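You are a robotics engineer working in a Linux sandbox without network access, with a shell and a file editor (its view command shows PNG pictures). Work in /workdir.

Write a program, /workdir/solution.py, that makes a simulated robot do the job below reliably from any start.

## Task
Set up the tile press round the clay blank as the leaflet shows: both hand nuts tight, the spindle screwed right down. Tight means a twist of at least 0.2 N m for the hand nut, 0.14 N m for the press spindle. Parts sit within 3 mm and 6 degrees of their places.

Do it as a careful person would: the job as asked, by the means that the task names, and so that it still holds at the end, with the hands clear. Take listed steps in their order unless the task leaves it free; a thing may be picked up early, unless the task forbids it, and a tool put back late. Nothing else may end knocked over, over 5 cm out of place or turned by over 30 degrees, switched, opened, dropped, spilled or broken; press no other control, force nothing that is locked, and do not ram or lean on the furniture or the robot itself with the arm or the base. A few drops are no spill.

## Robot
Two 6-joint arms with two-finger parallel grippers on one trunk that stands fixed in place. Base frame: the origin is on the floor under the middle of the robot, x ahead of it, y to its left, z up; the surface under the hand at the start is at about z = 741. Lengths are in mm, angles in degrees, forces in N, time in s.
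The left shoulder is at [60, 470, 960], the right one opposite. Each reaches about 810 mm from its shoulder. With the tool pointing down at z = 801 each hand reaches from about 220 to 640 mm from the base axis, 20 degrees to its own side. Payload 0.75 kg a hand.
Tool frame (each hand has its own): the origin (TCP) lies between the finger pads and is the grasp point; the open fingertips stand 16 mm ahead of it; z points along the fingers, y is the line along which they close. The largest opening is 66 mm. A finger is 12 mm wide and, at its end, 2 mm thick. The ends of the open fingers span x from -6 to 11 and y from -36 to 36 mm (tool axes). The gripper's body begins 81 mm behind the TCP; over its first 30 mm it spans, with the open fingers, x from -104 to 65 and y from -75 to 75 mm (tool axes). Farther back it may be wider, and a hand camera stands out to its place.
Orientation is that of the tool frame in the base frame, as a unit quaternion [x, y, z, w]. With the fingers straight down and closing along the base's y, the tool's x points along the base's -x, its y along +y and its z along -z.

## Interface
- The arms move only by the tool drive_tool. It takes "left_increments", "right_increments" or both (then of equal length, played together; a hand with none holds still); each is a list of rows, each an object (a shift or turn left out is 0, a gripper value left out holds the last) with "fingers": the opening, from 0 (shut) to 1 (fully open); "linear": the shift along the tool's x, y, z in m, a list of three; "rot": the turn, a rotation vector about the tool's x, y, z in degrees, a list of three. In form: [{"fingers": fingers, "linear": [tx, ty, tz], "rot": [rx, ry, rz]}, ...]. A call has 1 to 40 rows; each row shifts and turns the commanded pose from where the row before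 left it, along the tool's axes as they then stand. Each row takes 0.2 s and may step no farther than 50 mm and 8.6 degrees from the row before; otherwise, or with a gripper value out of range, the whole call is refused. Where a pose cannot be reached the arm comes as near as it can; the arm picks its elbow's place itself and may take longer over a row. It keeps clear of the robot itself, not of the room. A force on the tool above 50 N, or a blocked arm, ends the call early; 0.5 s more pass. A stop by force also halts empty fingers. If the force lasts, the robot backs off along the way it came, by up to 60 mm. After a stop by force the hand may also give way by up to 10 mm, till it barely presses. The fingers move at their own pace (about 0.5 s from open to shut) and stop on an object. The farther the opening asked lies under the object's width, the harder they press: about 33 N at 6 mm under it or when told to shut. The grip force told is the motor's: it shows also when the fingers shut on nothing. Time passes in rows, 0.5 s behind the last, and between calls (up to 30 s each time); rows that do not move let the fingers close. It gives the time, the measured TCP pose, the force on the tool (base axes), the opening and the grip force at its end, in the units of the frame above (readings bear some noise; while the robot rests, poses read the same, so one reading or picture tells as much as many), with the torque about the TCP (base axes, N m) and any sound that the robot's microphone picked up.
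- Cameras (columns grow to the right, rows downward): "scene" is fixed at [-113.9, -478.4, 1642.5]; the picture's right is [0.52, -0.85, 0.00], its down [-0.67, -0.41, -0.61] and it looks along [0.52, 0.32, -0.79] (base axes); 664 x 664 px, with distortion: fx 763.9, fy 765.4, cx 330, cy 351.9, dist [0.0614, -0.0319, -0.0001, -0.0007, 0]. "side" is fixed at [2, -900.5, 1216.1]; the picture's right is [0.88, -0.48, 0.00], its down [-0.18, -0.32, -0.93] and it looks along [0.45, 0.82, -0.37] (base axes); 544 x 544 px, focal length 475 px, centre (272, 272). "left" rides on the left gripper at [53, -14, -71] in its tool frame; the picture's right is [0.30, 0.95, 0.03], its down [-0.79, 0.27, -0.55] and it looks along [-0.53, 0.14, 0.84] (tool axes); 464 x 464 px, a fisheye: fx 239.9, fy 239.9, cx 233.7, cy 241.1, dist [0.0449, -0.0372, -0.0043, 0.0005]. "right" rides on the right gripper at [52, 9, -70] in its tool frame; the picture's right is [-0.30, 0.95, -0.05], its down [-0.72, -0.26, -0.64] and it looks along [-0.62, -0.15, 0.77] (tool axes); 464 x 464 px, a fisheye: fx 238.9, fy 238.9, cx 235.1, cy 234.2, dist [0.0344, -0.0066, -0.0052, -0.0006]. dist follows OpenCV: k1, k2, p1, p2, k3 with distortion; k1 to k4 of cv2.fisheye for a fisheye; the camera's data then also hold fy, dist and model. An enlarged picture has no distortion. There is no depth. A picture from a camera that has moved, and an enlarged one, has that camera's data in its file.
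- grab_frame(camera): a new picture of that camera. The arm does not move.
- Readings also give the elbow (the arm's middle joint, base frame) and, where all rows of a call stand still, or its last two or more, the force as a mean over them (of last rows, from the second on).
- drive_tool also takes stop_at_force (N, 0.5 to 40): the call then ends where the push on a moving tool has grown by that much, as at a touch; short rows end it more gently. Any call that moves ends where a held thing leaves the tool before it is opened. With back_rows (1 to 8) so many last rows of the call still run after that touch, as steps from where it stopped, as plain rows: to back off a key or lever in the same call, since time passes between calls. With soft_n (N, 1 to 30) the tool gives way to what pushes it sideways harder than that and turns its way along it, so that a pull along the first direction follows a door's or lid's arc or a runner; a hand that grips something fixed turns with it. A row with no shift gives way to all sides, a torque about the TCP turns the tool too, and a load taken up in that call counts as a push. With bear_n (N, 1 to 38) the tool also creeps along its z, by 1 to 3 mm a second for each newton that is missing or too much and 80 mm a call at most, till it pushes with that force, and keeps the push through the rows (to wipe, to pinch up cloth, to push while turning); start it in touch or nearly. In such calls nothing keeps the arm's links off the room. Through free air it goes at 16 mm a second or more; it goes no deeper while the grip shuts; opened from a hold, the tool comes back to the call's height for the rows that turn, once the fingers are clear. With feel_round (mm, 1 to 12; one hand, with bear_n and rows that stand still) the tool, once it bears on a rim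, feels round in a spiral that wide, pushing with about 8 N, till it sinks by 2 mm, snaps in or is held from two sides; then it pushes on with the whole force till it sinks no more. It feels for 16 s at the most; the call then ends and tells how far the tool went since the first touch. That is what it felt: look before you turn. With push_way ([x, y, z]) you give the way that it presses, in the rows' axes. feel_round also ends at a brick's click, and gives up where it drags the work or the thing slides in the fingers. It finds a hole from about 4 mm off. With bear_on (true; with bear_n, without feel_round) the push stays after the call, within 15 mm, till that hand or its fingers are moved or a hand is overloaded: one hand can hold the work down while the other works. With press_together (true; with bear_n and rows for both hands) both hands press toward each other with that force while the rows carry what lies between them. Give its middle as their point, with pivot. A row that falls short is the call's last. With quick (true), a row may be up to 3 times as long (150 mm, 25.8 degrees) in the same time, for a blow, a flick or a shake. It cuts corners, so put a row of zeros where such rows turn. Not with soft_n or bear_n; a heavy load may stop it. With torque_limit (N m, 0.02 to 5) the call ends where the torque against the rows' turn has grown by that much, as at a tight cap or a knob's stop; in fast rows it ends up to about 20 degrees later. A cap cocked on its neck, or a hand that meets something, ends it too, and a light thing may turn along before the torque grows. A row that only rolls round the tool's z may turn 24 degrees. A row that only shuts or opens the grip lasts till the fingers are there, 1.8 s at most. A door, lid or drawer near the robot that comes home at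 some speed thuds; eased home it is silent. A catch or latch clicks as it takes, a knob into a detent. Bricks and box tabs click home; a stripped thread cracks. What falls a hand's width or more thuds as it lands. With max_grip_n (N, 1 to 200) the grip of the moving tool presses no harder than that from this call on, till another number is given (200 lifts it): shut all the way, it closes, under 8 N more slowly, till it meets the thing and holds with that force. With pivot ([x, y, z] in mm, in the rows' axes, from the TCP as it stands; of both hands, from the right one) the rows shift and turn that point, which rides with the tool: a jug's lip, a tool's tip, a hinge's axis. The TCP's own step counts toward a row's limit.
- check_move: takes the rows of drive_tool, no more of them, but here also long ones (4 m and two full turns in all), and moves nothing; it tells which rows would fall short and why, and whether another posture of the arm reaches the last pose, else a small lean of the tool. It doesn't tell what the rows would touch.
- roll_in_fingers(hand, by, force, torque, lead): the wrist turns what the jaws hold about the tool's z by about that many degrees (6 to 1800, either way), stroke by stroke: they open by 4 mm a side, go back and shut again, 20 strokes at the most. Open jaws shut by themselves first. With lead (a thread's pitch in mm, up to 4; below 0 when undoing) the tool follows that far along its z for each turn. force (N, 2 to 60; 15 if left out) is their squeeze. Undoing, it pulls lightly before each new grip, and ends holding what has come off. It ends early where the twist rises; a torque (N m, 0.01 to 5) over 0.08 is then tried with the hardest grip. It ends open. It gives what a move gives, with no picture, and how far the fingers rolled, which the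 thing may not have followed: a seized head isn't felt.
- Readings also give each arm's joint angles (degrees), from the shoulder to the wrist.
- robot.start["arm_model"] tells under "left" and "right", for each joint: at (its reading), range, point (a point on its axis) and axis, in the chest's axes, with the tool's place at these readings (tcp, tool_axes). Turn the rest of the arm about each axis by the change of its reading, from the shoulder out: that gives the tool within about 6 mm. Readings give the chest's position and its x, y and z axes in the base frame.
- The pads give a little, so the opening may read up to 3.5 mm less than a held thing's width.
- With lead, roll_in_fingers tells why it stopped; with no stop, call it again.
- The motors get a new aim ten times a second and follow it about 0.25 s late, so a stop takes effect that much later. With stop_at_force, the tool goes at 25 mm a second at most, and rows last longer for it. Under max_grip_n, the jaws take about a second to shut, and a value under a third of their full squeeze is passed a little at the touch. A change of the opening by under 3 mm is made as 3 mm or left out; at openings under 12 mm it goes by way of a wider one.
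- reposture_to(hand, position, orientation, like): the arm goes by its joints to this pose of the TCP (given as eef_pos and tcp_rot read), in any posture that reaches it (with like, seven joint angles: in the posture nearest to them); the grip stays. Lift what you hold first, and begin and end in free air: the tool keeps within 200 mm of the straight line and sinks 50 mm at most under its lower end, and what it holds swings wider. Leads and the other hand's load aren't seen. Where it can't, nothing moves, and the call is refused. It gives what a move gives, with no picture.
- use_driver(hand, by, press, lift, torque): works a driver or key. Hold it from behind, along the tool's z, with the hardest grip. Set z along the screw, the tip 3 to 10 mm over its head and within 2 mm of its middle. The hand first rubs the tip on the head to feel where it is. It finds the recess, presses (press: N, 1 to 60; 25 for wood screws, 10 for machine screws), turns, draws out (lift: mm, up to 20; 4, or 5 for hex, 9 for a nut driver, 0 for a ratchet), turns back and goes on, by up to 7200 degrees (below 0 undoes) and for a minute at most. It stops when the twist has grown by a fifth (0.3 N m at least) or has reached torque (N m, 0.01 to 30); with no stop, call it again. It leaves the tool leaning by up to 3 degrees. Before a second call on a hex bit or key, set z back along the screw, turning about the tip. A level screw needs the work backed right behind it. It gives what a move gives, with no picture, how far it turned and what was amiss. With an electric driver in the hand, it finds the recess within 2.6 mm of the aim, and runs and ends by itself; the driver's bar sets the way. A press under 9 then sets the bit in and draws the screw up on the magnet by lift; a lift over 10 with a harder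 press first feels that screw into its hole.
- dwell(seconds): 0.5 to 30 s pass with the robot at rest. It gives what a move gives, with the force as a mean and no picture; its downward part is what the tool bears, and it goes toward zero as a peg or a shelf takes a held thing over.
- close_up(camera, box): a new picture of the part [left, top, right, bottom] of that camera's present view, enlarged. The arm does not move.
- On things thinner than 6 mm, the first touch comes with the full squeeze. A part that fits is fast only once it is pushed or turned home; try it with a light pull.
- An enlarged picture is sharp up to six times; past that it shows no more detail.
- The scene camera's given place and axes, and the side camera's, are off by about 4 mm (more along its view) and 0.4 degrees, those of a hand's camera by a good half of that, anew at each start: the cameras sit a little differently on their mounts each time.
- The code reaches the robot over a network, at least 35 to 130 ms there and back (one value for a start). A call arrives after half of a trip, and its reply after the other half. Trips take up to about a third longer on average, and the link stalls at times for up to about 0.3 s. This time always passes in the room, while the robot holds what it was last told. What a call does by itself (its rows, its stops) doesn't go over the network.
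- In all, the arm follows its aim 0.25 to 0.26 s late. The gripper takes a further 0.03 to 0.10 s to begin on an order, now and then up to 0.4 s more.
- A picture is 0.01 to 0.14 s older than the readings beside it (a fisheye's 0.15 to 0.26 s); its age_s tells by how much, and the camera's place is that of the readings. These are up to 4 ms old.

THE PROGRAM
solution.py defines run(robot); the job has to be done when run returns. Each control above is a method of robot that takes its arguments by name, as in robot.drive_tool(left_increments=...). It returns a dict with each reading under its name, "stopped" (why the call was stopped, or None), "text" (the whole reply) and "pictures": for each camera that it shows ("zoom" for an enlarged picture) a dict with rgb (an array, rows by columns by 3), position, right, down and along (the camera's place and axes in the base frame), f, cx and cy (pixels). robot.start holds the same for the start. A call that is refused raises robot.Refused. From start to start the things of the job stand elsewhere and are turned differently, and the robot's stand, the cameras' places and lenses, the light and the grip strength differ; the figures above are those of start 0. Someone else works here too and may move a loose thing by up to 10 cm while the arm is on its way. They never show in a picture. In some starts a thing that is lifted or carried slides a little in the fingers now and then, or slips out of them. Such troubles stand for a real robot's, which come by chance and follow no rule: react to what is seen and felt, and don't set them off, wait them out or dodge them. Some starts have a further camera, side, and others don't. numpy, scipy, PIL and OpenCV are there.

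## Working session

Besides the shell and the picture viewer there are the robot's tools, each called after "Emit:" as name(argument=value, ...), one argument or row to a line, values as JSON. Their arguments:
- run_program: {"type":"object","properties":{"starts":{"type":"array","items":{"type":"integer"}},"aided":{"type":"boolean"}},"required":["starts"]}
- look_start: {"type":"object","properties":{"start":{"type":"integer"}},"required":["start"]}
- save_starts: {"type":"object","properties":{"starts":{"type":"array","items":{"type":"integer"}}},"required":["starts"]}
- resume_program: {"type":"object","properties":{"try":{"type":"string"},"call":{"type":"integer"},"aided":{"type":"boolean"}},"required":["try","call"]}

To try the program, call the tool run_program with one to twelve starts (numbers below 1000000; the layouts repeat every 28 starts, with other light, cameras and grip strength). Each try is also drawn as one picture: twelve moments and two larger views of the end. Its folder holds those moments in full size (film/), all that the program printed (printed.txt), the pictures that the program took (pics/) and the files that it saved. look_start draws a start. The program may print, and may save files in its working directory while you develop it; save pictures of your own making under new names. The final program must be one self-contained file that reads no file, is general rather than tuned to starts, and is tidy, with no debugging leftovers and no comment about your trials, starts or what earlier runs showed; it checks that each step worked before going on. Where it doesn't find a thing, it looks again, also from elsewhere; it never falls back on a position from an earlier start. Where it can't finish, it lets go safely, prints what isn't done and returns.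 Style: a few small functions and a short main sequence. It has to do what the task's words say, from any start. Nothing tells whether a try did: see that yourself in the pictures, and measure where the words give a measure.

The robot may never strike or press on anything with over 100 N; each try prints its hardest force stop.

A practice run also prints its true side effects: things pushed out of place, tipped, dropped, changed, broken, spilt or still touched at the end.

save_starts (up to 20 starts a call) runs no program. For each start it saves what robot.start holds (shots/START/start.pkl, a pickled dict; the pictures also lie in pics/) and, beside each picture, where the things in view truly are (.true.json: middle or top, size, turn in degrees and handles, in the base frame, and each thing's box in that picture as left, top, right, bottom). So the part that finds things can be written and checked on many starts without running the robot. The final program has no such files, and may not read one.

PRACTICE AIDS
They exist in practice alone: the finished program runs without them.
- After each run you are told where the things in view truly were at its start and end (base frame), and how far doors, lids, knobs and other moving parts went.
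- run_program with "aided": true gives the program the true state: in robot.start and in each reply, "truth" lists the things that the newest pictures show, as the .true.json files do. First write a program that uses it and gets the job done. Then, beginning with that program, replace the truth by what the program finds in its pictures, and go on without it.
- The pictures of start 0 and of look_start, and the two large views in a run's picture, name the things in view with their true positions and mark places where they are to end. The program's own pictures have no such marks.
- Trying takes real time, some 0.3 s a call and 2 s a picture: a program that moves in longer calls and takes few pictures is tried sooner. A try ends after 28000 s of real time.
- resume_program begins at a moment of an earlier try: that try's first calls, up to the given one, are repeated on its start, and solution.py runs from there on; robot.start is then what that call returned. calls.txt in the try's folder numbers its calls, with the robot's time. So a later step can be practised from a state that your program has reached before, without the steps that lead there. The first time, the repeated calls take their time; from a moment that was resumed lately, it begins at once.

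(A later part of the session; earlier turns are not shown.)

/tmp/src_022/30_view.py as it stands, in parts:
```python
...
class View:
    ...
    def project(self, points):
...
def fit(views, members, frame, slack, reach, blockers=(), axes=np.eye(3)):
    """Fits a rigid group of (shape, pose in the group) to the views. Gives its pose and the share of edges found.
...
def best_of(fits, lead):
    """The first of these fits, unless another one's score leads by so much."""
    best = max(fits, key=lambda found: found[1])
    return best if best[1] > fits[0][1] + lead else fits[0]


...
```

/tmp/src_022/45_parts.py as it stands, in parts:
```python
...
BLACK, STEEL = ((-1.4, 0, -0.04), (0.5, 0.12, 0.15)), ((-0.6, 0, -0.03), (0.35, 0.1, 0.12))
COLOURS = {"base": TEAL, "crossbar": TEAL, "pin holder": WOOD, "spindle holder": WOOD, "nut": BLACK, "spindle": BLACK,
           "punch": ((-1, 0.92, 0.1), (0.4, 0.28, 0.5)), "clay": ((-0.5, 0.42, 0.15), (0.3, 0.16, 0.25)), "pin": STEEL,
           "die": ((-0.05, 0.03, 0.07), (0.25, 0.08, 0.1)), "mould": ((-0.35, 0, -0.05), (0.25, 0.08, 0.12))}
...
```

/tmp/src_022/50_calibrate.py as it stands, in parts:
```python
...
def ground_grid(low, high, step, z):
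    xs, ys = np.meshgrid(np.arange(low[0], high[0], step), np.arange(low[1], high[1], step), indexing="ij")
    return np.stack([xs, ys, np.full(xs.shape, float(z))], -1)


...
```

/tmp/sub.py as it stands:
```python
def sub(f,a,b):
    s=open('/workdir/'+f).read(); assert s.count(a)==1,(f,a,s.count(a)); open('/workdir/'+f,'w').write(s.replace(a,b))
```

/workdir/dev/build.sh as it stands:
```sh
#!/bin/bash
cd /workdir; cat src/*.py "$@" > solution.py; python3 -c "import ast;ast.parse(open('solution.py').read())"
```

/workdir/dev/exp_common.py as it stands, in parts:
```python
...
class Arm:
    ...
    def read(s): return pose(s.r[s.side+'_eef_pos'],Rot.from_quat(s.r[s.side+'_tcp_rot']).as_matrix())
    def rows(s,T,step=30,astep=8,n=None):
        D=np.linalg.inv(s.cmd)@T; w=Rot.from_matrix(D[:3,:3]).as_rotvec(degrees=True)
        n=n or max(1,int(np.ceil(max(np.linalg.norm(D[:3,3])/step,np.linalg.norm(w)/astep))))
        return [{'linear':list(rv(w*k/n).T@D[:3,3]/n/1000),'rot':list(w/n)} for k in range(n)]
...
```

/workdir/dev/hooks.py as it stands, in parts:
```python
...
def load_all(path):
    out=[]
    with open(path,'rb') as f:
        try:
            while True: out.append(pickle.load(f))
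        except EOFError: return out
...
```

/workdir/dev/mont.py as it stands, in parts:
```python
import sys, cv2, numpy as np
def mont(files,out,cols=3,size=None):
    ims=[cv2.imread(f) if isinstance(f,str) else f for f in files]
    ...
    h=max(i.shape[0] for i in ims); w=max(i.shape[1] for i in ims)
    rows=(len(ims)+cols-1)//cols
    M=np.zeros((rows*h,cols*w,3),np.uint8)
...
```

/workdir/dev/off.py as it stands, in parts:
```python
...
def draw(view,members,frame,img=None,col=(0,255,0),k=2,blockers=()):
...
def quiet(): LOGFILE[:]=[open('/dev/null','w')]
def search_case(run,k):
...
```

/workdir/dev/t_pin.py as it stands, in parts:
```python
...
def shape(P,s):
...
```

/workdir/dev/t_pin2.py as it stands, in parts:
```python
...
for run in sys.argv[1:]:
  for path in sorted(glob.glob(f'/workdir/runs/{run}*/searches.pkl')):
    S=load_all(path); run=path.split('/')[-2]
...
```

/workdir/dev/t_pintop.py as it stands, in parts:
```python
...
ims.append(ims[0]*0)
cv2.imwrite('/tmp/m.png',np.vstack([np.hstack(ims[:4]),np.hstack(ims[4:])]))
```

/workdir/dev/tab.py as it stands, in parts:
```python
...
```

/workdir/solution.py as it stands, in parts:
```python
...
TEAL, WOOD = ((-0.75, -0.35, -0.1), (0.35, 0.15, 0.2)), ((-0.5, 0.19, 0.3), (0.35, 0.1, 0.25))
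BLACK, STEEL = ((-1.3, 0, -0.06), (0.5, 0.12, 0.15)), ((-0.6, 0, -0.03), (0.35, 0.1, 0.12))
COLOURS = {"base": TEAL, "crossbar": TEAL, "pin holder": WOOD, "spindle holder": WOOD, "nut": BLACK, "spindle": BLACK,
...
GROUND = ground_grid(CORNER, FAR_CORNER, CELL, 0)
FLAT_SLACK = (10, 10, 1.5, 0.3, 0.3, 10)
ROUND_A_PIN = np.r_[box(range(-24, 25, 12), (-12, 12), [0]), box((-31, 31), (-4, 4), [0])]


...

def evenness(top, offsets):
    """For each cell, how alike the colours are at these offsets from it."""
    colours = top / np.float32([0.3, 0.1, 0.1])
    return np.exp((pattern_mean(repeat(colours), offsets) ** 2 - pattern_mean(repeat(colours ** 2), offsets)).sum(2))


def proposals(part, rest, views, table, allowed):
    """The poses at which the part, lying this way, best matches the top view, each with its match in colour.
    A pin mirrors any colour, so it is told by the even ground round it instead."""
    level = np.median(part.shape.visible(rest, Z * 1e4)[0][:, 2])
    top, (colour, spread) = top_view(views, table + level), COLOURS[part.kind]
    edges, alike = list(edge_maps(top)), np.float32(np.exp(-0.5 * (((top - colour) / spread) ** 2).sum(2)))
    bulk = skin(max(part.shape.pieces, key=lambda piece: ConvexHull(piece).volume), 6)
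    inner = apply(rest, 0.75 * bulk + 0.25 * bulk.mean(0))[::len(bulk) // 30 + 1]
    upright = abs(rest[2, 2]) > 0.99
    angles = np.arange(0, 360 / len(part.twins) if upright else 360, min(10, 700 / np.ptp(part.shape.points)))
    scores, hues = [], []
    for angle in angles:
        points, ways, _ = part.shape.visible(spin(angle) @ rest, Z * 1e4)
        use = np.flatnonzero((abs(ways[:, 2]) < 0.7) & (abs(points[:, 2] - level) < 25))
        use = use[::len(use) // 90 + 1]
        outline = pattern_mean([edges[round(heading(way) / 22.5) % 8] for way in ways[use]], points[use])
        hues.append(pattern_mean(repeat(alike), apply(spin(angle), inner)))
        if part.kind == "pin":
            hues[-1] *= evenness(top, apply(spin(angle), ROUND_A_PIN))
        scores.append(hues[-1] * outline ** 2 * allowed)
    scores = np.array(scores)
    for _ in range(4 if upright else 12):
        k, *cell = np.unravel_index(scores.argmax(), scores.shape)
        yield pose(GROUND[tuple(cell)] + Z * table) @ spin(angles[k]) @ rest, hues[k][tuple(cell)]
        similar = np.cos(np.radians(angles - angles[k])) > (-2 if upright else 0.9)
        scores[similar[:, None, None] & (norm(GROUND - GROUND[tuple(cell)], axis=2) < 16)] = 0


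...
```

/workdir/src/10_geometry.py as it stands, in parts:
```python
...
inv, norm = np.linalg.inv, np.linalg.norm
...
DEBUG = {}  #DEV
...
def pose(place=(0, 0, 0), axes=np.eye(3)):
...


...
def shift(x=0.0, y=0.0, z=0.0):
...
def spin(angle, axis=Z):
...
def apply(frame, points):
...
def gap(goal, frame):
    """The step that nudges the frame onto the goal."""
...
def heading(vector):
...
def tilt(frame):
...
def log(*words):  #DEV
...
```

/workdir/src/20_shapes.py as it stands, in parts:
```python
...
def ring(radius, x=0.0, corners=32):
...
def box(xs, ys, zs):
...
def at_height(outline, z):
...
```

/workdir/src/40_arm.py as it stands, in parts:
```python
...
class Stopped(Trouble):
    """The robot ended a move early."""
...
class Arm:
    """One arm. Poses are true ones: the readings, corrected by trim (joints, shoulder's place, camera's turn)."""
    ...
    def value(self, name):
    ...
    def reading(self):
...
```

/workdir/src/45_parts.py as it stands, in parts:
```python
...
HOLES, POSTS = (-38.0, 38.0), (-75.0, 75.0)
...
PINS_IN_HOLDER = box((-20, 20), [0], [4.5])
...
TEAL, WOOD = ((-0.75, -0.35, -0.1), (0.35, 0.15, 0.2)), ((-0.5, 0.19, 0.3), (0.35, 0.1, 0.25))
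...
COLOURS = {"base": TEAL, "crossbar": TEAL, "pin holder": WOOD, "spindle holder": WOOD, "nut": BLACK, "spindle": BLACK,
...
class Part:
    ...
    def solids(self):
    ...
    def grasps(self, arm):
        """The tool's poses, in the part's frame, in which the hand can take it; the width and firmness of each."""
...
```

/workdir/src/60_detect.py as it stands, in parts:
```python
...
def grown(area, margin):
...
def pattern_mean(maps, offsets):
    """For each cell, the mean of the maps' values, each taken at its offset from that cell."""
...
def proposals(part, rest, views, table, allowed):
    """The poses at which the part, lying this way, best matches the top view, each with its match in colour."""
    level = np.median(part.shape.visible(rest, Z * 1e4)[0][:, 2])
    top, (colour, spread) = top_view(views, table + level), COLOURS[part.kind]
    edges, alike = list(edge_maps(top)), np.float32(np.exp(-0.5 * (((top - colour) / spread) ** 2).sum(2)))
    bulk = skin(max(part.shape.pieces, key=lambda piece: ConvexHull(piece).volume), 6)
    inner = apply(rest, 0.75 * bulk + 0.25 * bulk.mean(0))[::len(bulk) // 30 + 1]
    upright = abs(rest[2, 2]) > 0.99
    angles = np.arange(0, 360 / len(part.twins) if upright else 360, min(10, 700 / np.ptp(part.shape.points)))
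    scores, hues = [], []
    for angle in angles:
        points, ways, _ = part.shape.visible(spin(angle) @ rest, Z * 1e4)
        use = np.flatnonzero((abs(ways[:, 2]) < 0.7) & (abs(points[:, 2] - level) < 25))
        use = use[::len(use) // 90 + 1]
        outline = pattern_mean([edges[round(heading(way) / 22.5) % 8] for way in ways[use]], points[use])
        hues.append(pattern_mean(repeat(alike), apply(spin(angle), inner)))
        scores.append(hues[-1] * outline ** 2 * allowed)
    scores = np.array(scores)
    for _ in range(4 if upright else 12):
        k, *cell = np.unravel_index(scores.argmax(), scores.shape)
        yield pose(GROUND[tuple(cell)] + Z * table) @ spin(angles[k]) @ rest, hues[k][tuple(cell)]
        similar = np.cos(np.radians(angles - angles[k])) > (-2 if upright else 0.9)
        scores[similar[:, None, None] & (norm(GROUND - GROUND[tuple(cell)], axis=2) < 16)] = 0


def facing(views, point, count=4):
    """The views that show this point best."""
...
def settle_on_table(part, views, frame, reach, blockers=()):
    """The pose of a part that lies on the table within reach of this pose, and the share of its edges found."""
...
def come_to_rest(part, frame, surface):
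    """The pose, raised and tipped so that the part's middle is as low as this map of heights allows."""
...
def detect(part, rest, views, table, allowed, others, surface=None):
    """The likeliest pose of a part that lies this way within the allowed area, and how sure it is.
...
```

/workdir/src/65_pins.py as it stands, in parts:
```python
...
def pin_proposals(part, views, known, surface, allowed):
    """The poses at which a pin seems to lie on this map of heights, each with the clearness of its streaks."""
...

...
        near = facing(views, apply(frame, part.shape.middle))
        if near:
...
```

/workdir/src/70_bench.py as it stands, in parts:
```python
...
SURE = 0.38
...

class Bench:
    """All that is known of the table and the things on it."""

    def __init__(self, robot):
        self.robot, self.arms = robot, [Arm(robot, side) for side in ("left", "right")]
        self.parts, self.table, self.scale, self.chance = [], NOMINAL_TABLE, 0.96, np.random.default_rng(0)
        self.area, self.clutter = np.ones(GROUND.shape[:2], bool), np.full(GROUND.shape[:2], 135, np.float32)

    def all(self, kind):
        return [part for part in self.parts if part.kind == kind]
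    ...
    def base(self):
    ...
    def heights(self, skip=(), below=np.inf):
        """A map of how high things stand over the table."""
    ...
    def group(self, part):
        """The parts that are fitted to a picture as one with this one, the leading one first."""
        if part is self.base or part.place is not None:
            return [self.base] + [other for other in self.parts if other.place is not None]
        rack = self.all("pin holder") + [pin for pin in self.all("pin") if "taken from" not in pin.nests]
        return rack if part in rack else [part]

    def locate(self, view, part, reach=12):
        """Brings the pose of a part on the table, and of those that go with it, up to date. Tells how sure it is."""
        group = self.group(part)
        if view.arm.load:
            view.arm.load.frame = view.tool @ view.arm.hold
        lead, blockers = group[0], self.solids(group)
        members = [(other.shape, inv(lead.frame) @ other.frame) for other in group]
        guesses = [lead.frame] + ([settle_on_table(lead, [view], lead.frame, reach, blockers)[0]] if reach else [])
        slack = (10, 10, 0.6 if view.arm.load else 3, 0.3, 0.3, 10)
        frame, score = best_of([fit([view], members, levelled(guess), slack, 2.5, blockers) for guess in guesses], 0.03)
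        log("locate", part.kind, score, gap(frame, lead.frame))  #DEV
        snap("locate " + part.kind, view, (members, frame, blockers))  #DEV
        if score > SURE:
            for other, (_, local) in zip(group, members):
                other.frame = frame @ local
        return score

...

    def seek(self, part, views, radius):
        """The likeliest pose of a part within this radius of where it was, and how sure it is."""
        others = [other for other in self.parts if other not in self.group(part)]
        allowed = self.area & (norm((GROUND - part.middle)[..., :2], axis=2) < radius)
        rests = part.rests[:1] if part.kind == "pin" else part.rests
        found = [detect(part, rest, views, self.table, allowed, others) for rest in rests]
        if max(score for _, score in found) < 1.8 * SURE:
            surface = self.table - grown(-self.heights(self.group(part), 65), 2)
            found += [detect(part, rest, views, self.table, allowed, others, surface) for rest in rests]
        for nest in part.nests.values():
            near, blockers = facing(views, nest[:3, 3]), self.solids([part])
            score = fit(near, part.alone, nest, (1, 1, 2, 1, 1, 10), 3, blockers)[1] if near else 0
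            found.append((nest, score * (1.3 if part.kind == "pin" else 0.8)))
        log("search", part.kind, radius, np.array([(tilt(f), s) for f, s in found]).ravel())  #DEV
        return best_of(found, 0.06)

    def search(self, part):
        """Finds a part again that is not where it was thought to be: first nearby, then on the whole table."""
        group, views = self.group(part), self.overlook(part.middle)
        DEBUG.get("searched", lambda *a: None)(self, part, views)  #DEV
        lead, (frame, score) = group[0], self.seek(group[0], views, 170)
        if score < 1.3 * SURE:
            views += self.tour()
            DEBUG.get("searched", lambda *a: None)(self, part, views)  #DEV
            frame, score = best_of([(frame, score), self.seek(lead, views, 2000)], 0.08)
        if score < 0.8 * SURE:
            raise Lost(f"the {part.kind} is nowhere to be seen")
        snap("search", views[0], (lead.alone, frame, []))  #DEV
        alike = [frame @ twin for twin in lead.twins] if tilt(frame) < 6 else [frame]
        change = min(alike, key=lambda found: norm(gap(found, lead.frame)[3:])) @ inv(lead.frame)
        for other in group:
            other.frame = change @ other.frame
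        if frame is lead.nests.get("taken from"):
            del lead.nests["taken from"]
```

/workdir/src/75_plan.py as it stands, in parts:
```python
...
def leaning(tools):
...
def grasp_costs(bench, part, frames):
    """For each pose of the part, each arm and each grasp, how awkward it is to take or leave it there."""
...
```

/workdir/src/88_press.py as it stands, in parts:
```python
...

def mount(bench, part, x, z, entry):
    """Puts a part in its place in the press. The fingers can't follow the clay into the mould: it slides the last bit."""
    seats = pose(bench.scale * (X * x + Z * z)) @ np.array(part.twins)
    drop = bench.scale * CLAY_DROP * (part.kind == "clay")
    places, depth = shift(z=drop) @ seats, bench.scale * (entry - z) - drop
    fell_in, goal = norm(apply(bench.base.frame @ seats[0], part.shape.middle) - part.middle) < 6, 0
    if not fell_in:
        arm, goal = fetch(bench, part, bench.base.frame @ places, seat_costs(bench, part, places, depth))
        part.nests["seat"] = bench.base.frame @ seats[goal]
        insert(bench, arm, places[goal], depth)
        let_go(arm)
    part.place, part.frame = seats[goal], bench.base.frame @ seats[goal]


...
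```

```bash
cd /workdir && python3 - <<'E'
exec(open('/workdir/dev/sub.py').read())
s=open('src/65_pins.py').read()
if 'def detect_pin' not in s:
    s+='''

def detect_pin(part, views, known, surface, allowed):
    """The likeliest pose of a pin that has fallen from where it was onto this map of heights, and how sure it is."""
    blockers, found = [solid for other in known for solid in other.solids], [(part.frame, 0.0)]
    for frame, clear in pin_proposals(part, views, known, surface, allowed):
        near = facing(views, apply(frame, part.shape.middle))
        if near:
            for reach in (6, 2):
                frame, score = settle_on_table(part, near, come_to_rest(part, frame, surface), reach, blockers)
            DEBUG.setdefault("cand", []).append((frame, clear, score))  #DEV
            found.append((frame, clear + 0.4 * score - norm(gap(frame, part.frame)[:2]) / 1500))
    return best_of(found, 0)
'''
    open('src/65_pins.py','w').write(s)
f='src/60_detect.py'
sub(f,'''ROUND_A_PIN = np.r_[box(range(-24, 25, 12), (-12, 12), [0]), box((-31, 31), (-4, 4), [0])]
''','')
sub(f,'''def evenness(top, offsets):
    """For each cell, how alike the colours are at these offsets from it."""
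    colours = top / np.float32([0.3, 0.1, 0.1])
    return np.exp((pattern_mean(repeat(colours), offsets) ** 2 - pattern_mean(repeat(colours ** 2), offsets)).sum(2))


''','')
sub(f,''' each with its match in colour.
    A pin mirrors any colour, so it is told by the even ground round it instead."""''',''' each with its match in colour."""''')
sub(f,'''        if part.kind == "pin":
            hues[-1] *= evenness(top, apply(spin(angle), ROUND_A_PIN))
''','')
f='src/45_parts.py'
sub(f,'''BLACK, STEEL = ((-1.3, 0, -0.06), (0.5, 0.12, 0.15)), ((-0.6, 0, -0.03), (0.35, 0.1, 0.12))''','''BLACK = (-1.3, 0, -0.06), (0.5, 0.12, 0.15)''')
sub(f,''' "pin": STEEL,''','')
E
grep -n "search_truth\|def dev_resume" dev/hooks.py | cut -c1-80; grep -n "" runs/027_start16/calls.txt | sed -n '125,150p' | cut -c1-150; ls dev
```

```text
22:        with open('searches.pkl','ab') as f: pickle.dump(dict(part=b.parts.in
48:def dev_resume(robot,survey,*states):
125:125 249.6 s grab_frame
126:126 251.5 s drive_tool
127:127 252.6 s dwell
128:128 252.8 s grab_frame
129:129 254.0 s drive_tool
130:130 256.1 s drive_tool
131:131 260.2 s drive_tool
132:132 260.3 s grab_frame
133:133 261.6 s drive_tool
134:134 265.1 s drive_tool
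135:135 266.3 s drive_tool
136:136 271.2 s drive_tool
137:137 272.4 s dwell
138:138 272.5 s grab_frame
139:139 275.8 s drive_tool
140:140 277.0 s dwell
141:141 277.1 s grab_frame
142:142 284.4 s drive_tool
143:143 287.2 s drive_tool
144:144 288.3 s dwell
145:145 288.4 s grab_frame
146:146 290.7 s drive_tool
147:147 291.8 s dwell
148:148 292.0 s grab_frame
149:149 298.3 s drive_tool
150:150 299.5 s dwell
build.sh
exp_common.py
hooks.py
maps.py
models.py
mont.py
off.py
plot.py
sm.py
st.py
st2.py
st3.py
st4.py
sub.py
t_cal.py
t_col.py
t_det.py
t_model.py
t_model2.py
t_pin.py
t_pin2.py
t_pinsearch.py
t_pintop.py
t_plan.py
t_rep.py
t_sp.py
t_sp2.py
t_sp3.py
tab.py
tr.py
x_drag.py
x_drop.py
x_fric.py
x_guard.py
x_ins.py
x_nut.py
x_rep.py
x_spin.py
x_survey.py
```

```bash
cd /workdir && cat > dev/t_hole.py <<'E'
exec(open('/workdir/dev/off.py').read()); quiet()
R={}
def ratio(view,frame):
    inner,outer=np.median(view.colours(apply(frame,np.array([at_height(ring(r),14) for r in (2,9)])))[0].mean(2),1)
    return inner/outer
def ratio2(view,frame):
    g=view.colours(apply(frame,ground_grid((-9,-9),(9.1,9.1),1,14)))[0].mean(2)
    return cv2.blur(g,(5,5))[6:13,6:13].min()/np.median(g)
for path in sorted(glob.glob('/workdir/runs/02[4-7]*/searches.pkl')):
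    run=path.split('/')[-2]
    for k in range(len(load_all(path))):
        b,p,views,truth=search_case(run,k)
        if len(views)>2: continue
        h=b.all('pin holder')[0]
        for tag,n in [('holder',h.frame@pose(b.scale*q)) for q in PINS_IN_HOLDER]+[('seat',b.base.frame@shift(x*b.scale,0,7)) for x in HOLES if p is not b.base]:
            near=facing(views,n[:3,3])
            if near and norm(near[0].eye-n[:3,3])<340:
                pres=any(norm(q.frame[:3,3]-n[:3,3])<4 for q in b.all('pin'))
                R.setdefault((tag,pres),[]).append((np.mean([ratio2(v,n) for v in near]),fit(near,b.all('pin')[0].alone,n,(1,1,2,1,1,10),3,b.solids(b.all('pin')))[1]))
for k,v in R.items(): print(k,len(v),'ratio',np.percentile(np.array(v)[:,0],[0,5,25,50,75,95,100]),'fit',np.percentile(np.array(v)[:,1],[0,5,25,50,75,95,100]))
E
python3 dev/t_hole.py
```

```text
('seat', False) 78 ratio [0.05 0.08 0.12 0.2  0.28 0.54 0.66] fit [0.04 0.06 0.07 0.12 0.17 0.22 0.82]
('holder', True) 93 ratio [0.4  0.48 0.54 0.58 0.63 0.72 0.91] fit [0.   0.24 0.4  0.51 0.58 0.65 0.76]
('holder', False) 56 ratio [0.01 0.04 0.07 0.11 0.16 0.25 0.29] fit [0.06 0.08 0.13 0.15 0.2  0.33 0.58]
('seat', True) 33 ratio [0.37 0.44 0.63 0.74 0.84 0.94 0.95] fit [0.36 0.37 0.43 0.53 0.57 0.63 0.78]
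```

```bash
cd /workdir && python3 - <<'E'
exec(open('/workdir/dev/sub.py').read())
f='src/70_bench.py'
s=open(f).read()
a=s.index('    def seek(self'); b=s.index('    def search(self')
s=s[:a]+'''    def seek(self, part, views, radius):
        """The likeliest pose of a part within this radius of where it was, and how sure it is."""
        others = [other for other in self.parts if other not in self.group(part)]
        allowed = self.area & (norm((GROUND - part.middle)[..., :2], axis=2) < radius)
        surface = self.table - grown(-self.heights(self.group(part), 65), 2)
        if part.kind == "pin":
            found = [detect_pin(part, views, others, surface, allowed)]
        else:
            found = [detect(part, rest, views, self.table, allowed, others) for rest in part.rests]
            if part is self.base:
                found += [self.weigh(part, views, found[0][0] @ twin) for twin in part.twins]
            elif max(score for _, score in found) < 1.8 * SURE:
                found += [detect(part, rest, views, self.table, allowed, others, surface) for rest in part.rests]
        found += [(nest, self.weigh(part, views, nest)[1] * (1.1 if part.kind == "pin" else 0.8)) for nest in part.nests.values()]
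        log("search", part.kind, radius, np.array([(tilt(f), s) for f, s in found]).ravel())  #DEV
        return best_of(found, 0.06)

    def weigh(self, part, views, frame):
        """Fits a part and those that go with it to the views, close to this pose."""
        near, blockers = facing(views, frame[:3, 3]), self.solids(self.group(part))
        return fit(near, members_of(self.group(part)), frame, (2, 2, 2, 0.5, 0.5, 10), 3, blockers) if near else (frame, 0.0)

'''+s[b:]
s=s.replace('''class Bench:
''','''def members_of(group):
    """The shapes of a group of parts, each with its pose from the leading one."""
    return [(part.shape, inv(group[0].frame) @ part.frame) for part in group]


class Bench:
''')
s=s.replace('''        lead, blockers = group[0], self.solids(group)
        members = [(other.shape, inv(lead.frame) @ other.frame) for other in group]
''','''        lead, members, blockers = group[0], members_of(group), self.solids(group)
''')
open(f,'w').write(s)
f='src/88_press.py'
sub(f,'''def mount(bench, part, x, z, entry):''','''def handier_way(bench, pin):
    """The pose of a pin with that end for its top from which a hand can take it more easily."""
    ways = [pin.frame, pin.frame @ pose(2 * pin.shape.middle) @ spin(180, Y)]
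    costs = grasp_costs(bench, pin, ways) + (leaning(pin.grasps(bench.arms[0])[0]) / 55) ** 8
    return ways[costs.min((1, 2)).argmin()]


def mount(bench, part, x, z, entry):''')
sub(f,'''    if not fell_in:
''','''    if part.kind == "pin" and tilt(part.frame) > 30:
        part.frame = handier_way(bench, part)
    if not fell_in:
''')
E
cat > dev/t_seek.py <<'E'
exec(open('/workdir/dev/off.py').read()); quiet()
kind=sys.argv[1]; ims=[]
for run in sys.argv[2:]:
  for path in sorted(glob.glob(f'/workdir/runs/{run}*/searches.pkl')):
    S=load_all(path); run=path.split('/')[-2]
    ks=[i for i,q in enumerate(S) if q['state']['parts'][q['part']][0]==kind]
    for k in (ks[:1] if run<'028' and kind=='pin' else ks):
        b,p,views,truth=search_case(run,k)
        if kind=='pin': p.nests={'taken from':b.all('pin holder')[0].frame@pose(b.scale*PINS_IN_HOLDER[b.all('pin').index(p)])}
        DEBUG['cand']=[]; f,sc=b.seek(p,views,170 if len(views)<3 else 2000)
        print(run,k,len(views),[(t['centre'],t['yaw'],t['tilt']) for t in truth or [] if kind in t['name'] and 'spind' not in t['name'] and t['tilt']>30],apply(f,p.shape.middle).round(),round(heading(f[:3,2])),round(tilt(f)),round(sc,2),[f'{c[1]:.2f}/{c[2]:.2f}' for c in DEBUG['cand']][:3] if kind=='pin' else '')
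        v=facing(views,f[:3,3])[0]; im=draw(v,members_of(b.group(p)),f,k=3); c=(v.project(apply(f,p.shape.middle))[0]*3).astype(int)
        ims.append(np.pad(im,((170,170),(170,170),(0,0)))[c[1]:c[1]+340,c[0]:c[0]+340])
ims+=[ims[0]*0]*(-len(ims)%5)
cv2.imwrite('/tmp/m.png',np.vstack([np.hstack(ims[i:i+5]) for i in range(0,len(ims),5)]))
E
python3 dev/t_seek.py base 027_start14 027_start16;  python3 dev/t_seek.py pin 024 027_start16
```

```text
027_start14 0 2 [] [380. -33. 800.] 161 0 0.71 
027_start14 2 2 [] [402. -12. 800.] -78 0 0.7 
027_start14 3 16 [] [402. -12. 800.] -45 0 0.74 
027_start16 0 2 [] [ 480. -119.  800.] 140 0 0.73 
027_start16 1 2 [] [ 464. -190.  800.] -168 0 0.68 
024_start14 4 2 [([282.0, 228.0, 741.0], -149.0, 90)] [290. 226. 742.] 114 90 0.66 ['0.51/0.40', '0.12/0.48', '0.11/0.30']
024_start22 5 2 [([343.0, 69.0, 738.0], -132.0, 90)] [352.  66. 740.] 139 90 0.54 ['0.45/0.27', '0.12/0.29', '0.10/0.43']
024_start27 5 2 [([391.0, 272.0, 753.0], -6.0, 90)] [385. 273. 753.] 87 90 0.65 ['0.50/0.40', '0.12/0.27', '0.08/0.26']
024_start4 6 2 [([340.0, 343.0, 739.0], 133.0, 90)] [341. 345. 737.] 42 90 0.55 ['0.47/0.28', '0.11/0.22', '0.09/0.37']
024_start50 8 2 [] [409.  56. 740.] 97 90 0.63 ['0.42/0.61', '0.13/0.27', '0.09/0.25']
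024_start55 4 2 [([309.0, 74.0, 753.0], 50.0, 90)] [307.  77. 753.] 132 90 0.8 ['0.59/0.56', '0.18/0.25', '0.16/0.22']
027_start16 2 2 [] [ 427. -188.  764.] 31 90 0.99 ['0.74/0.71', '0.05/0.27', '0.05/0.22']
```

View /tmp/m.png

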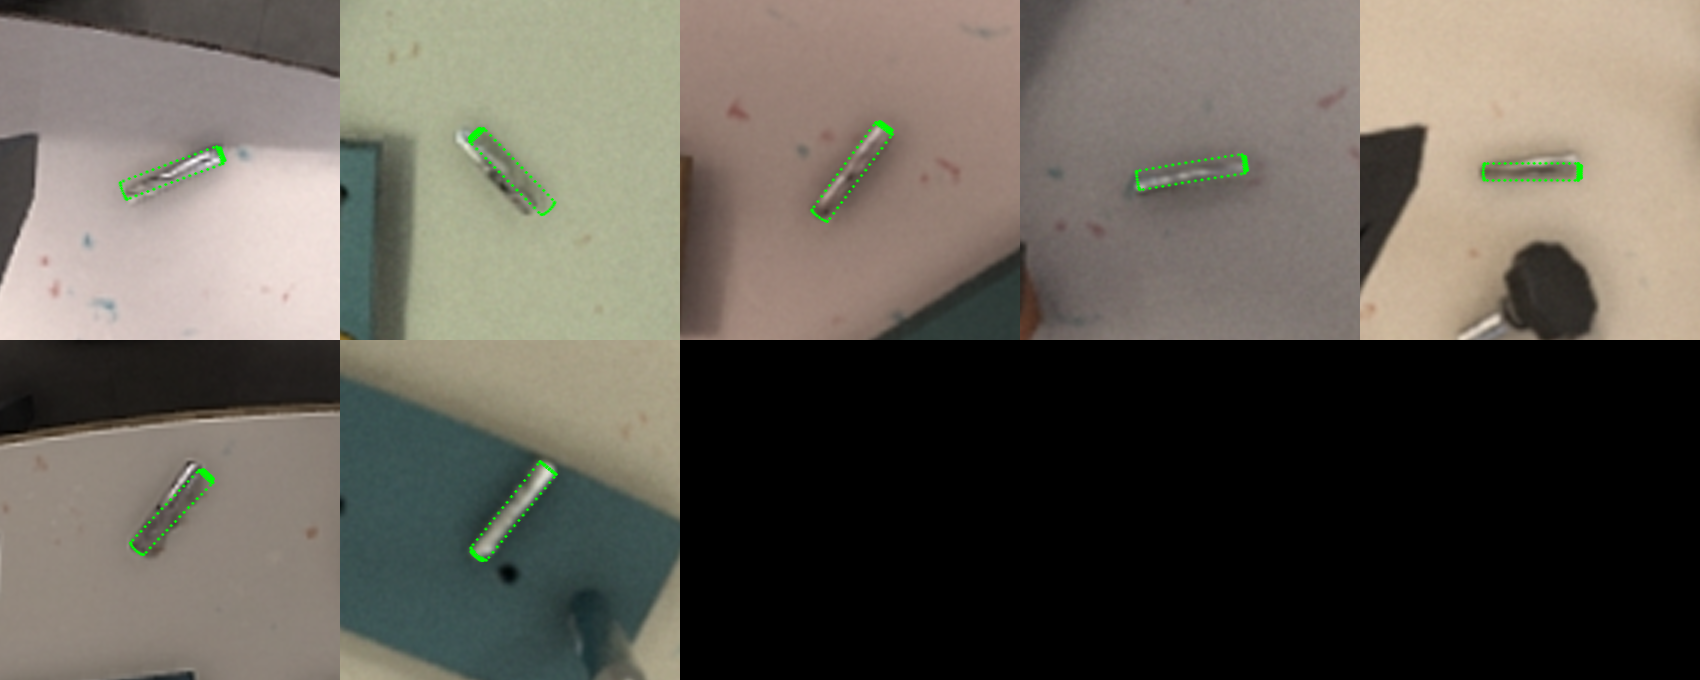

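```bash
cd /workdir && cat > dev/x_slip.py <<'E'

DEBUG['search_truth']=1
_send=Arm.send; _done=[]; _rng=[]
SLIP_KINDS=('pin','punch','nut')
def _slip_send(self,rows,aim,**options):
    if not _rng: _rng.append(np.random.default_rng(int(abs(self.aim[0,3])*1000)))
    names=[fr.name for fr in traceback.extract_stack()]
    if self.load and self.load.kind in SLIP_KINDS and self.load not in _done and 'travel' in names and 'insert' in names and len(rows)>4:
        _done.append(self.load); k=int(_rng[0].integers(2,len(rows))); op=(float(self.value('opening'))+7)/66
        _send(self,rows[:k-1]+[dict(r,fingers=op) for r in rows[k-1:k+1]],aim,**options); self.aim=self.reading()
        _send(self,[{'fingers':0}],self.aim); log('DROPPED',self.load.kind,k,len(rows))
        raise Stopped('TEST DROP '+self.load.kind)
    return _send(self,rows,aim,**options)
Arm.send=_slip_send
E
dev/build.sh dev/hooks.py dev/x_slip.py
```

```text
(no output)
```

Emit:
run_program(
  starts=[3,5,6,27,14,16],
  aided=true,
)

```text
start 3: the program ran to its end; ended at 467 s after 257 calls; force stops 0; side effects: none; picture: runs/028_start3/film.png
truly, at the start (base frame, mm): press base middle [555.0, -120.0, 795.0], turned -96.0 degrees; guide pin middle [291.0, 84.0, 762.0], turned -90.0 degrees; guide pin middle [291.0, 46.0, 762.0], turned -90.0 degrees; flower die middle [529.0, 296.0, 742.0], turned 129.0 degrees; tile mould middle [525.0, 63.0, 745.0], turned 100.0 degrees; clay blank middle [443.0, 156.0, 741.0], turned 9.0 degrees; square punch middle [375.0, -147.0, 749.0], turned -99.0 degrees; press crossbar middle [345.0, -21.0, 744.0], turned 169.0 degrees; hand nut middle [373.0, -309.0, 743.0], turned -158.0 degrees; hand nut middle [292.0, -273.0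, 743.0], turned 108.0 degrees; press spindle middle [459.0, -319.0, 751.0], turned -57.0 degrees; pin holder middle [291.0, 65.0, 745.0], turned -90.0 degrees; spindle holder middle [538.0, -291.0, 754.0], turned -134.0 degrees; leaflet middle [760.0, 68.0, 878.0], turned -84.0 degrees
truly, at the end (base frame, mm): press base middle [389.0, -188.0, 795.0], turned -141.0 degrees; guide pin middle [361.0, -233.0, 760.0], turned 132.0 degrees; guide pin middle [417.0, -165.0, 765.0], turned -158.0 degrees; flower die middle [529.0, 296.0, 742.0], turned 129.0 degrees; tile mould middle [525.0, 63.0, 745.0], turned 100.0 degrees; clay blank middle [443.0, 156.0, 741.0], turned 9.0 degrees; square punch middle [305.0, -78.0, 749.0], turned -166.0 degrees; press crossbar middle [345.0, -20.0, 744.0], turned 169.0 degrees; hand nut middle [373.0, -309.0, 743.0], turned -158.0 degrees; hand nut middle [292.0, -273.0, 743.0], turned 108.0 degrees; press spindle middle [459.0, -319.0, 751.0], turned -57.0 degrees; folded orange t-shirt middle [436.0, 509.0, 765.0]; folded orange t-shirt middle [428.0, 507.0, 745.0]
Trying again, as TEST DROP pin.
Trying again, as TEST DROP pin.
Trying again, as no hand can bring the pin to its place.
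Trying again, as no hand can bring the pin to its place.
Trying again, as no hand can bring the pin to its place.
Trying again, as no hand can bring the pin to its place.
Trying again, as no hand can bring the pin to its place.
Trying again, as no hand can bring the pin to its place.
Given up, as there is no end of trouble with the pin. Not done: pin, die, mould, clay, punch, crossbar, nut, nut, spindle.

start 5: the program ran to its end; ended at 514 s after 322 calls; force stops 0; side effects: none; picture: runs/028_start5/film.png
truly, at the start (base frame, mm): press base middle [496.0, 100.0, 791.0], turned -155.0 degrees; guide pin middle [280.0, 278.0, 758.0], turned -81.0 degrees; guide pin middle [286.0, 240.0, 758.0], turned -81.0 degrees; flower die middle [551.0, 248.0, 737.0], turned -70.0 degrees; tile mould middle [411.0, 235.0, 740.0], turned 159.0 degrees; clay blank middle [364.0, 333.0, 736.0], turned -90.0 degrees; square punch middle [354.0, -100.0, 744.0], turned -172.0 degrees; press crossbar middle [314.0, 89.0, 740.0], turned 81.0 degrees; hand nut middle [408.0, -55.0, 738.0], turned -67.0 degrees; hand nut middle [423.0, -130.0, 738.0], turned 50.0 degrees; press spindle middle [583.0, -67.0, 746.0], turned -75.0 degrees; pin holder middle [283.0, 259.0, 740.0], turned -81.0 degrees; spindle holder middle [518.0, -111.0, 764.0], turned -43.0 degrees; leaflet middle [754.0, 188.0, 866.0], turned -87.0 degrees
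truly, at the end (base frame, mm): press base middle [473.0, 166.0, 791.0], turned -111.0 degrees; guide pin middle [280.0, 278.0, 758.0], turned -81.0 degrees; guide pin middle [369.0, 251.0, 734.0], turned -45.0 degrees; flower die middle [534.0, 459.0, 737.0], turned -120.0 degrees; tile mould middle [430.0, 369.0, 740.0], turned 120.0 degrees; clay blank middle [364.0, 333.0, 736.0], turned -90.0 degrees; square punch middle [354.0, -100.0, 744.0], turned -172.0 degrees; press crossbar middle [314.0, 89.0, 740.0], turned 81.0 degrees; hand nut middle [408.0, -55.0, 738.0], turned -67.0 degrees; hand nut middle [423.0, -130.0, 738.0], turned 50.0 degrees; press spindle middle [583.0, -67.0, 746.0], turned -75.0 degrees; folded orange t-shirt middle [400.0, 717.0, 760.0]; pin holder middle [283.0, 259.0, 740.0], turned -81.0 degrees; folded orange t-shirt middle [400.0, 708.0, 740.0]
Trying again, as TEST DROP pin.
Trying again, as the pin did not stay where it was laid.
Trying again, as the fingers did not get hold of the pin.
Trying again, as the fingers did not get hold of the pin.
Trying again, as the fingers did not get hold of the pin.
Trying again, as the fingers did not get hold of the pin.
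Trying again, as the fingers did not get hold of the pin.
Given up, as there is no end of trouble with the pin. Not done: pin, pin, die, mould, clay, punch, crossbar, nut, nut, spindle.

start 6: the program ran to its end; ended at 1176 s after 740 calls; force stops 0; side effects: none; picture: runs/028_start6/film.png
truly, at the start (base frame, mm): press base middle [480.0, 51.0, 795.0], turned 174.0 degrees; guide pin middle [365.0, 255.0, 763.0], turned -101.0 degrees; guide pin middle [346.0, 223.0, 763.0], turned -111.0 degrees; flower die middle [540.0, 273.0, 743.0], turned 146.0 degrees; tile mould middle [437.0, 382.0, 746.0], turned -21.0 degrees; clay blank middle [301.0, 467.0, 742.0], turned -167.0 degrees; square punch middle [647.0, -111.0, 750.0], turned 41.0 degrees; press crossbar middle [293.0, 50.0, 746.0], turned -81.0 degrees; hand nut middle [320.0, -90.0, 745.0], turned 102.0 degrees; hand nut middle [228.0, -179.0, 745.0], turned -40.0 degrees; press spindle middle [417.0, -161.0, 752.0], turned 54.0 degrees; pin holder middle [355.0, 239.0, 746.0], turned -120.0 degrees; spindle holder middle [484.0, -169.0, 756.0], turned -141.0 degrees; leaflet middle [762.0, 157.0, 874.0], turned -88.0 degrees
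truly, at the end (base frame, mm): press base middle [419.0, 124.0, 795.0], turned -139.0 degrees; guide pin middle [447.0, 146.0, 766.0], turned 164.0 degrees; guide pin middle [393.0, 101.0, 766.0], turned -61.0 degrees; flower die middle [420.0, 124.0, 764.0], turned -139.0 degrees; tile mould middle [421.0, 123.0, 775.0], turned -139.0 degrees; clay blank middle [422.0, 123.0, 775.0], turned 40.0 degrees; square punch middle [422.0, 123.0, 793.0], turned -49.0 degrees; press crossbar middle [420.0, 124.0, 836.0], turned -139.0 degrees; hand nut middle [366.0, 79.0, 849.0], turned -115.0 degrees; hand nut middle [472.0, 169.0, 849.0], turned 107.0 degrees; press spindle middle [420.0, 124.0, 843.0], turned 176.0 degrees; folded orange t-shirt middle [435.0, 674.0, 767.0]; folded orange t-shirt middle [427.0, 671.0, 747.0]; pin holder middle [355.0, 239.0, 746.0], turned -119.0 degrees
Trying again, as TEST DROP pin.
Trying again, as TEST DROP pin.
Trying again, as the pin is not where it was.
Trying again, as the pin is not where it was.
Trying again, as the pin is not where it was.
Trying again, as TEST DROP punch.
Trying again, as TEST DROP nut.
Trying again, as TEST DROP nut.
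The press is set up.

start 27: the program ran to its end; ended at 1400 s after 889 calls; force stops 0; side effects: none; picture: runs/028_start27/film.png
truly, at the start (base frame, mm): press base middle [485.0, 206.0, 809.0], turned 67.0 degrees; guide pin middle [324.0, 218.0, 776.0], turned -112.0 degrees; guide pin middle [339.0, 182.0, 776.0], turned -175.0 degrees; flower die middle [581.0, 447.0, 755.0], turned -57.0 degrees; tile mould middle [618.0, 213.0, 758.0], turned -119.0 degrees; clay blank middle [439.0, 379.0, 754.0], turned 167.0 degrees; square punch middle [612.0, 77.0, 762.0], turned -36.0 degrees; press crossbar middle [407.0, -12.0, 758.0], turned -89.0 degrees; hand nut middle [310.0, -55.0, 756.0], turned -7.0 degrees; hand nut middle [444.0, -142.0, 756.0], turned -85.0 degrees; press spindle middle [544.0, -178.0, 764.0], turned -54.0 degrees; spindle holder middle [554.0, -97.0, 782.0], turned -145.0 degrees; pin holder middle [331.0, 200.0, 758.0], turned -67.0 degrees; folded orange t-shirt middle [443.0, 731.0, 778.0]
truly, at the end (base frame, mm): press base middle [482.0, 209.0, 809.0], turned 66.0 degrees; guide pin middle [496.0, 242.0, 779.0], turned -30.0 degrees; guide pin middle [467.0, 175.0, 779.0], turned -170.0 degrees; flower die middle [482.0, 208.0, 776.0], turned -114.0 degrees; tile mould middle [481.0, 208.0, 788.0], turned -114.0 degrees; clay blank middle [481.0, 208.0, 788.0], turned 157.0 degrees; square punch middle [481.0, 209.0, 807.0], turned -114.0 degrees; press crossbar middle [483.0, 209.0, 851.0], turned -114.0 degrees; hand nut middle [511.0, 275.0, 865.0], turned 41.0 degrees; hand nut middle [453.0, 142.0, 865.0], turned -2.0 degrees; press spindle middle [483.0, 209.0, 859.0], turned 69.0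 degrees; folded orange t-shirt middle [443.0, 731.0, 778.0]; folded orange t-shirt middle [443.0, 723.0, 758.0]; pin holder middle [331.0, 200.0, 758.0], turned -67.0 degrees
Trying again, as TEST DROP pin.
Trying again, as TEST DROP pin.
Trying again, as TEST DROP punch.
Trying again, as TEST DROP nut.
Trying again, as TEST DROP nut.
Trying again, as the press is not where it was.
Trying again, as the spindle did not stay where it was laid.
Trying again, as the spindle has been moved.
The press is set up.

start 14: the program ran to its end; ended at 1356 s after 803 calls; force stops 0; side effects: none; picture: runs/028_start14/film.png
truly, at the start (base frame, mm): press base middle [404.0, -15.0, 799.0], turned -99.0 degrees; guide pin middle [291.0, 74.0, 765.0], turned 19.0 degrees; guide pin middle [271.0, 39.0, 765.0], turned 174.0 degrees; flower die middle [490.0, 148.0, 744.0], turned 132.0 degrees; tile mould middle [552.0, 53.0, 747.0], turned 27.0 degrees; clay blank middle [324.0, 270.0, 743.0], turned -73.0 degrees; square punch middle [417.0, -202.0, 751.0], turned 165.0 degrees; press crossbar middle [259.0, -121.0, 747.0], turned -98.0 degrees; hand nut middle [350.0, -268.0, 745.0], turned 84.0 degrees; hand nut middle [216.0, -330.0, 745.0], turned -144.0 degrees; press spindle middle [517.0, -265.0, 753.0], turned 158.0 degrees; pin holder middle [281.0, 57.0, 747.0], turned -120.0 degrees; spindle holder middle [444.0, -320.0, 757.0], turned -121.0 degrees
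truly, at the end (base frame, mm): press base middle [371.0, -38.0, 799.0], turned -108.0 degrees; guide pin middle [359.0, -73.0, 768.0], turned -74.0 degrees; guide pin middle [383.0, -2.0, 768.0], turned 165.0 degrees; flower die middle [371.0, -38.0, 766.0], turned 71.0 degrees; tile mould middle [371.0, -38.0, 778.0], turned -109.0 degrees; clay blank middle [370.0, -37.0, 777.0], turned 72.0 degrees; square punch middle [371.0, -37.0, 797.0], turned -18.0 degrees; press crossbar middle [372.0, -37.0, 843.0], turned 72.0 degrees; hand nut middle [394.0, 33.0, 857.0], turned -53.0 degrees; hand nut middle [348.0, -108.0, 857.0], turned 173.0 degrees; press spindle middle [372.0, -37.0, 851.0], turned 34.0 degrees; folded orange t-shirt middle [483.0, 498.0, 767.0]; folded orange t-shirt middle [481.0, 490.0, 747.0]; spindle holder middle [449.0, -321.0, 757.0], turned -120.0 degrees
Trying again, as TEST DROP pin.
Trying again, as TEST DROP pin.
Trying again, as TEST DROP punch.
Trying again, as TEST DROP nut.
Trying again, as TEST DROP nut.
Trying again, as the right arm was stopped: stopped in row 1 (right hand): the held thing left the tool; the commanded pose is now the measured one.
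The press is set up.

start 16: the program ran to its end; ended at 360 s after 190 calls; force stops 0; side effects: none; picture: runs/028_start16/film.png
truly, at the start (base frame, mm): press base middle [571.0, -123.0, 799.0], turned 16.0 degrees; guide pin middle [397.0, 25.0, 765.0], turned -57.0 degrees; guide pin middle [380.0, -10.0, 765.0], turned 168.0 degrees; flower die middle [619.0, 83.0, 744.0], turned -142.0 degrees; tile mould middle [381.0, 194.0, 747.0], turned -102.0 degrees; clay blank middle [479.0, 177.0, 743.0], turned -119.0 degrees; square punch middle [356.0, -371.0, 751.0], turned 128.0 degrees; press crossbar middle [414.0, -145.0, 747.0], turned -82.0 degrees; hand nut middle [335.0, -311.0, 746.0], turned -116.0 degrees; hand nut middle [394.0, -318.0, 746.0], turned 23.0 degrees; press spindle middle [488.0, -358.0, 753.0], turned -105.0 degrees; pin holder middle [388.0, 8.0, 747.0], turned -115.0 degrees; spindle holder middle [589.0, -380.0, 757.0], turned -39.0 degrees
truly, at the end (base frame, mm): press base middle [454.0, -186.0, 799.0], turned -46.0 degrees; guide pin middle [396.0, 24.0, 765.0], turned -57.0 degrees; guide pin middle [389.0, -23.0, 780.0], turned 176.0 degrees; flower die middle [619.0, 83.0, 744.0], turned -142.0 degrees; tile mould middle [381.0, 194.0, 747.0], turned -102.0 degrees; clay blank middle [479.0, 177.0, 743.0], turned -119.0 degrees; square punch middle [356.0, -371.0, 751.0], turned 128.0 degrees; press crossbar middle [499.0, 78.0, 747.0], turned -120.0 degrees; hand nut middle [335.0, -311.0, 746.0], turned -116.0 degrees; hand nut middle [394.0, -318.0, 746.0], turned 23.0 degrees; press spindle middle [488.0, -358.0, 753.0], turned -105.0 degrees; folded orange t-shirt middle [557.0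, 443.0, 767.0]; folded orange t-shirt middle [548.0, 441.0, 747.0]
Trying again, as TEST DROP pin.
Given up, as the pin is nowhere to be seen. Not done: pin, pin, die, mould, clay, punch, crossbar, nut, nut, spindle.
```

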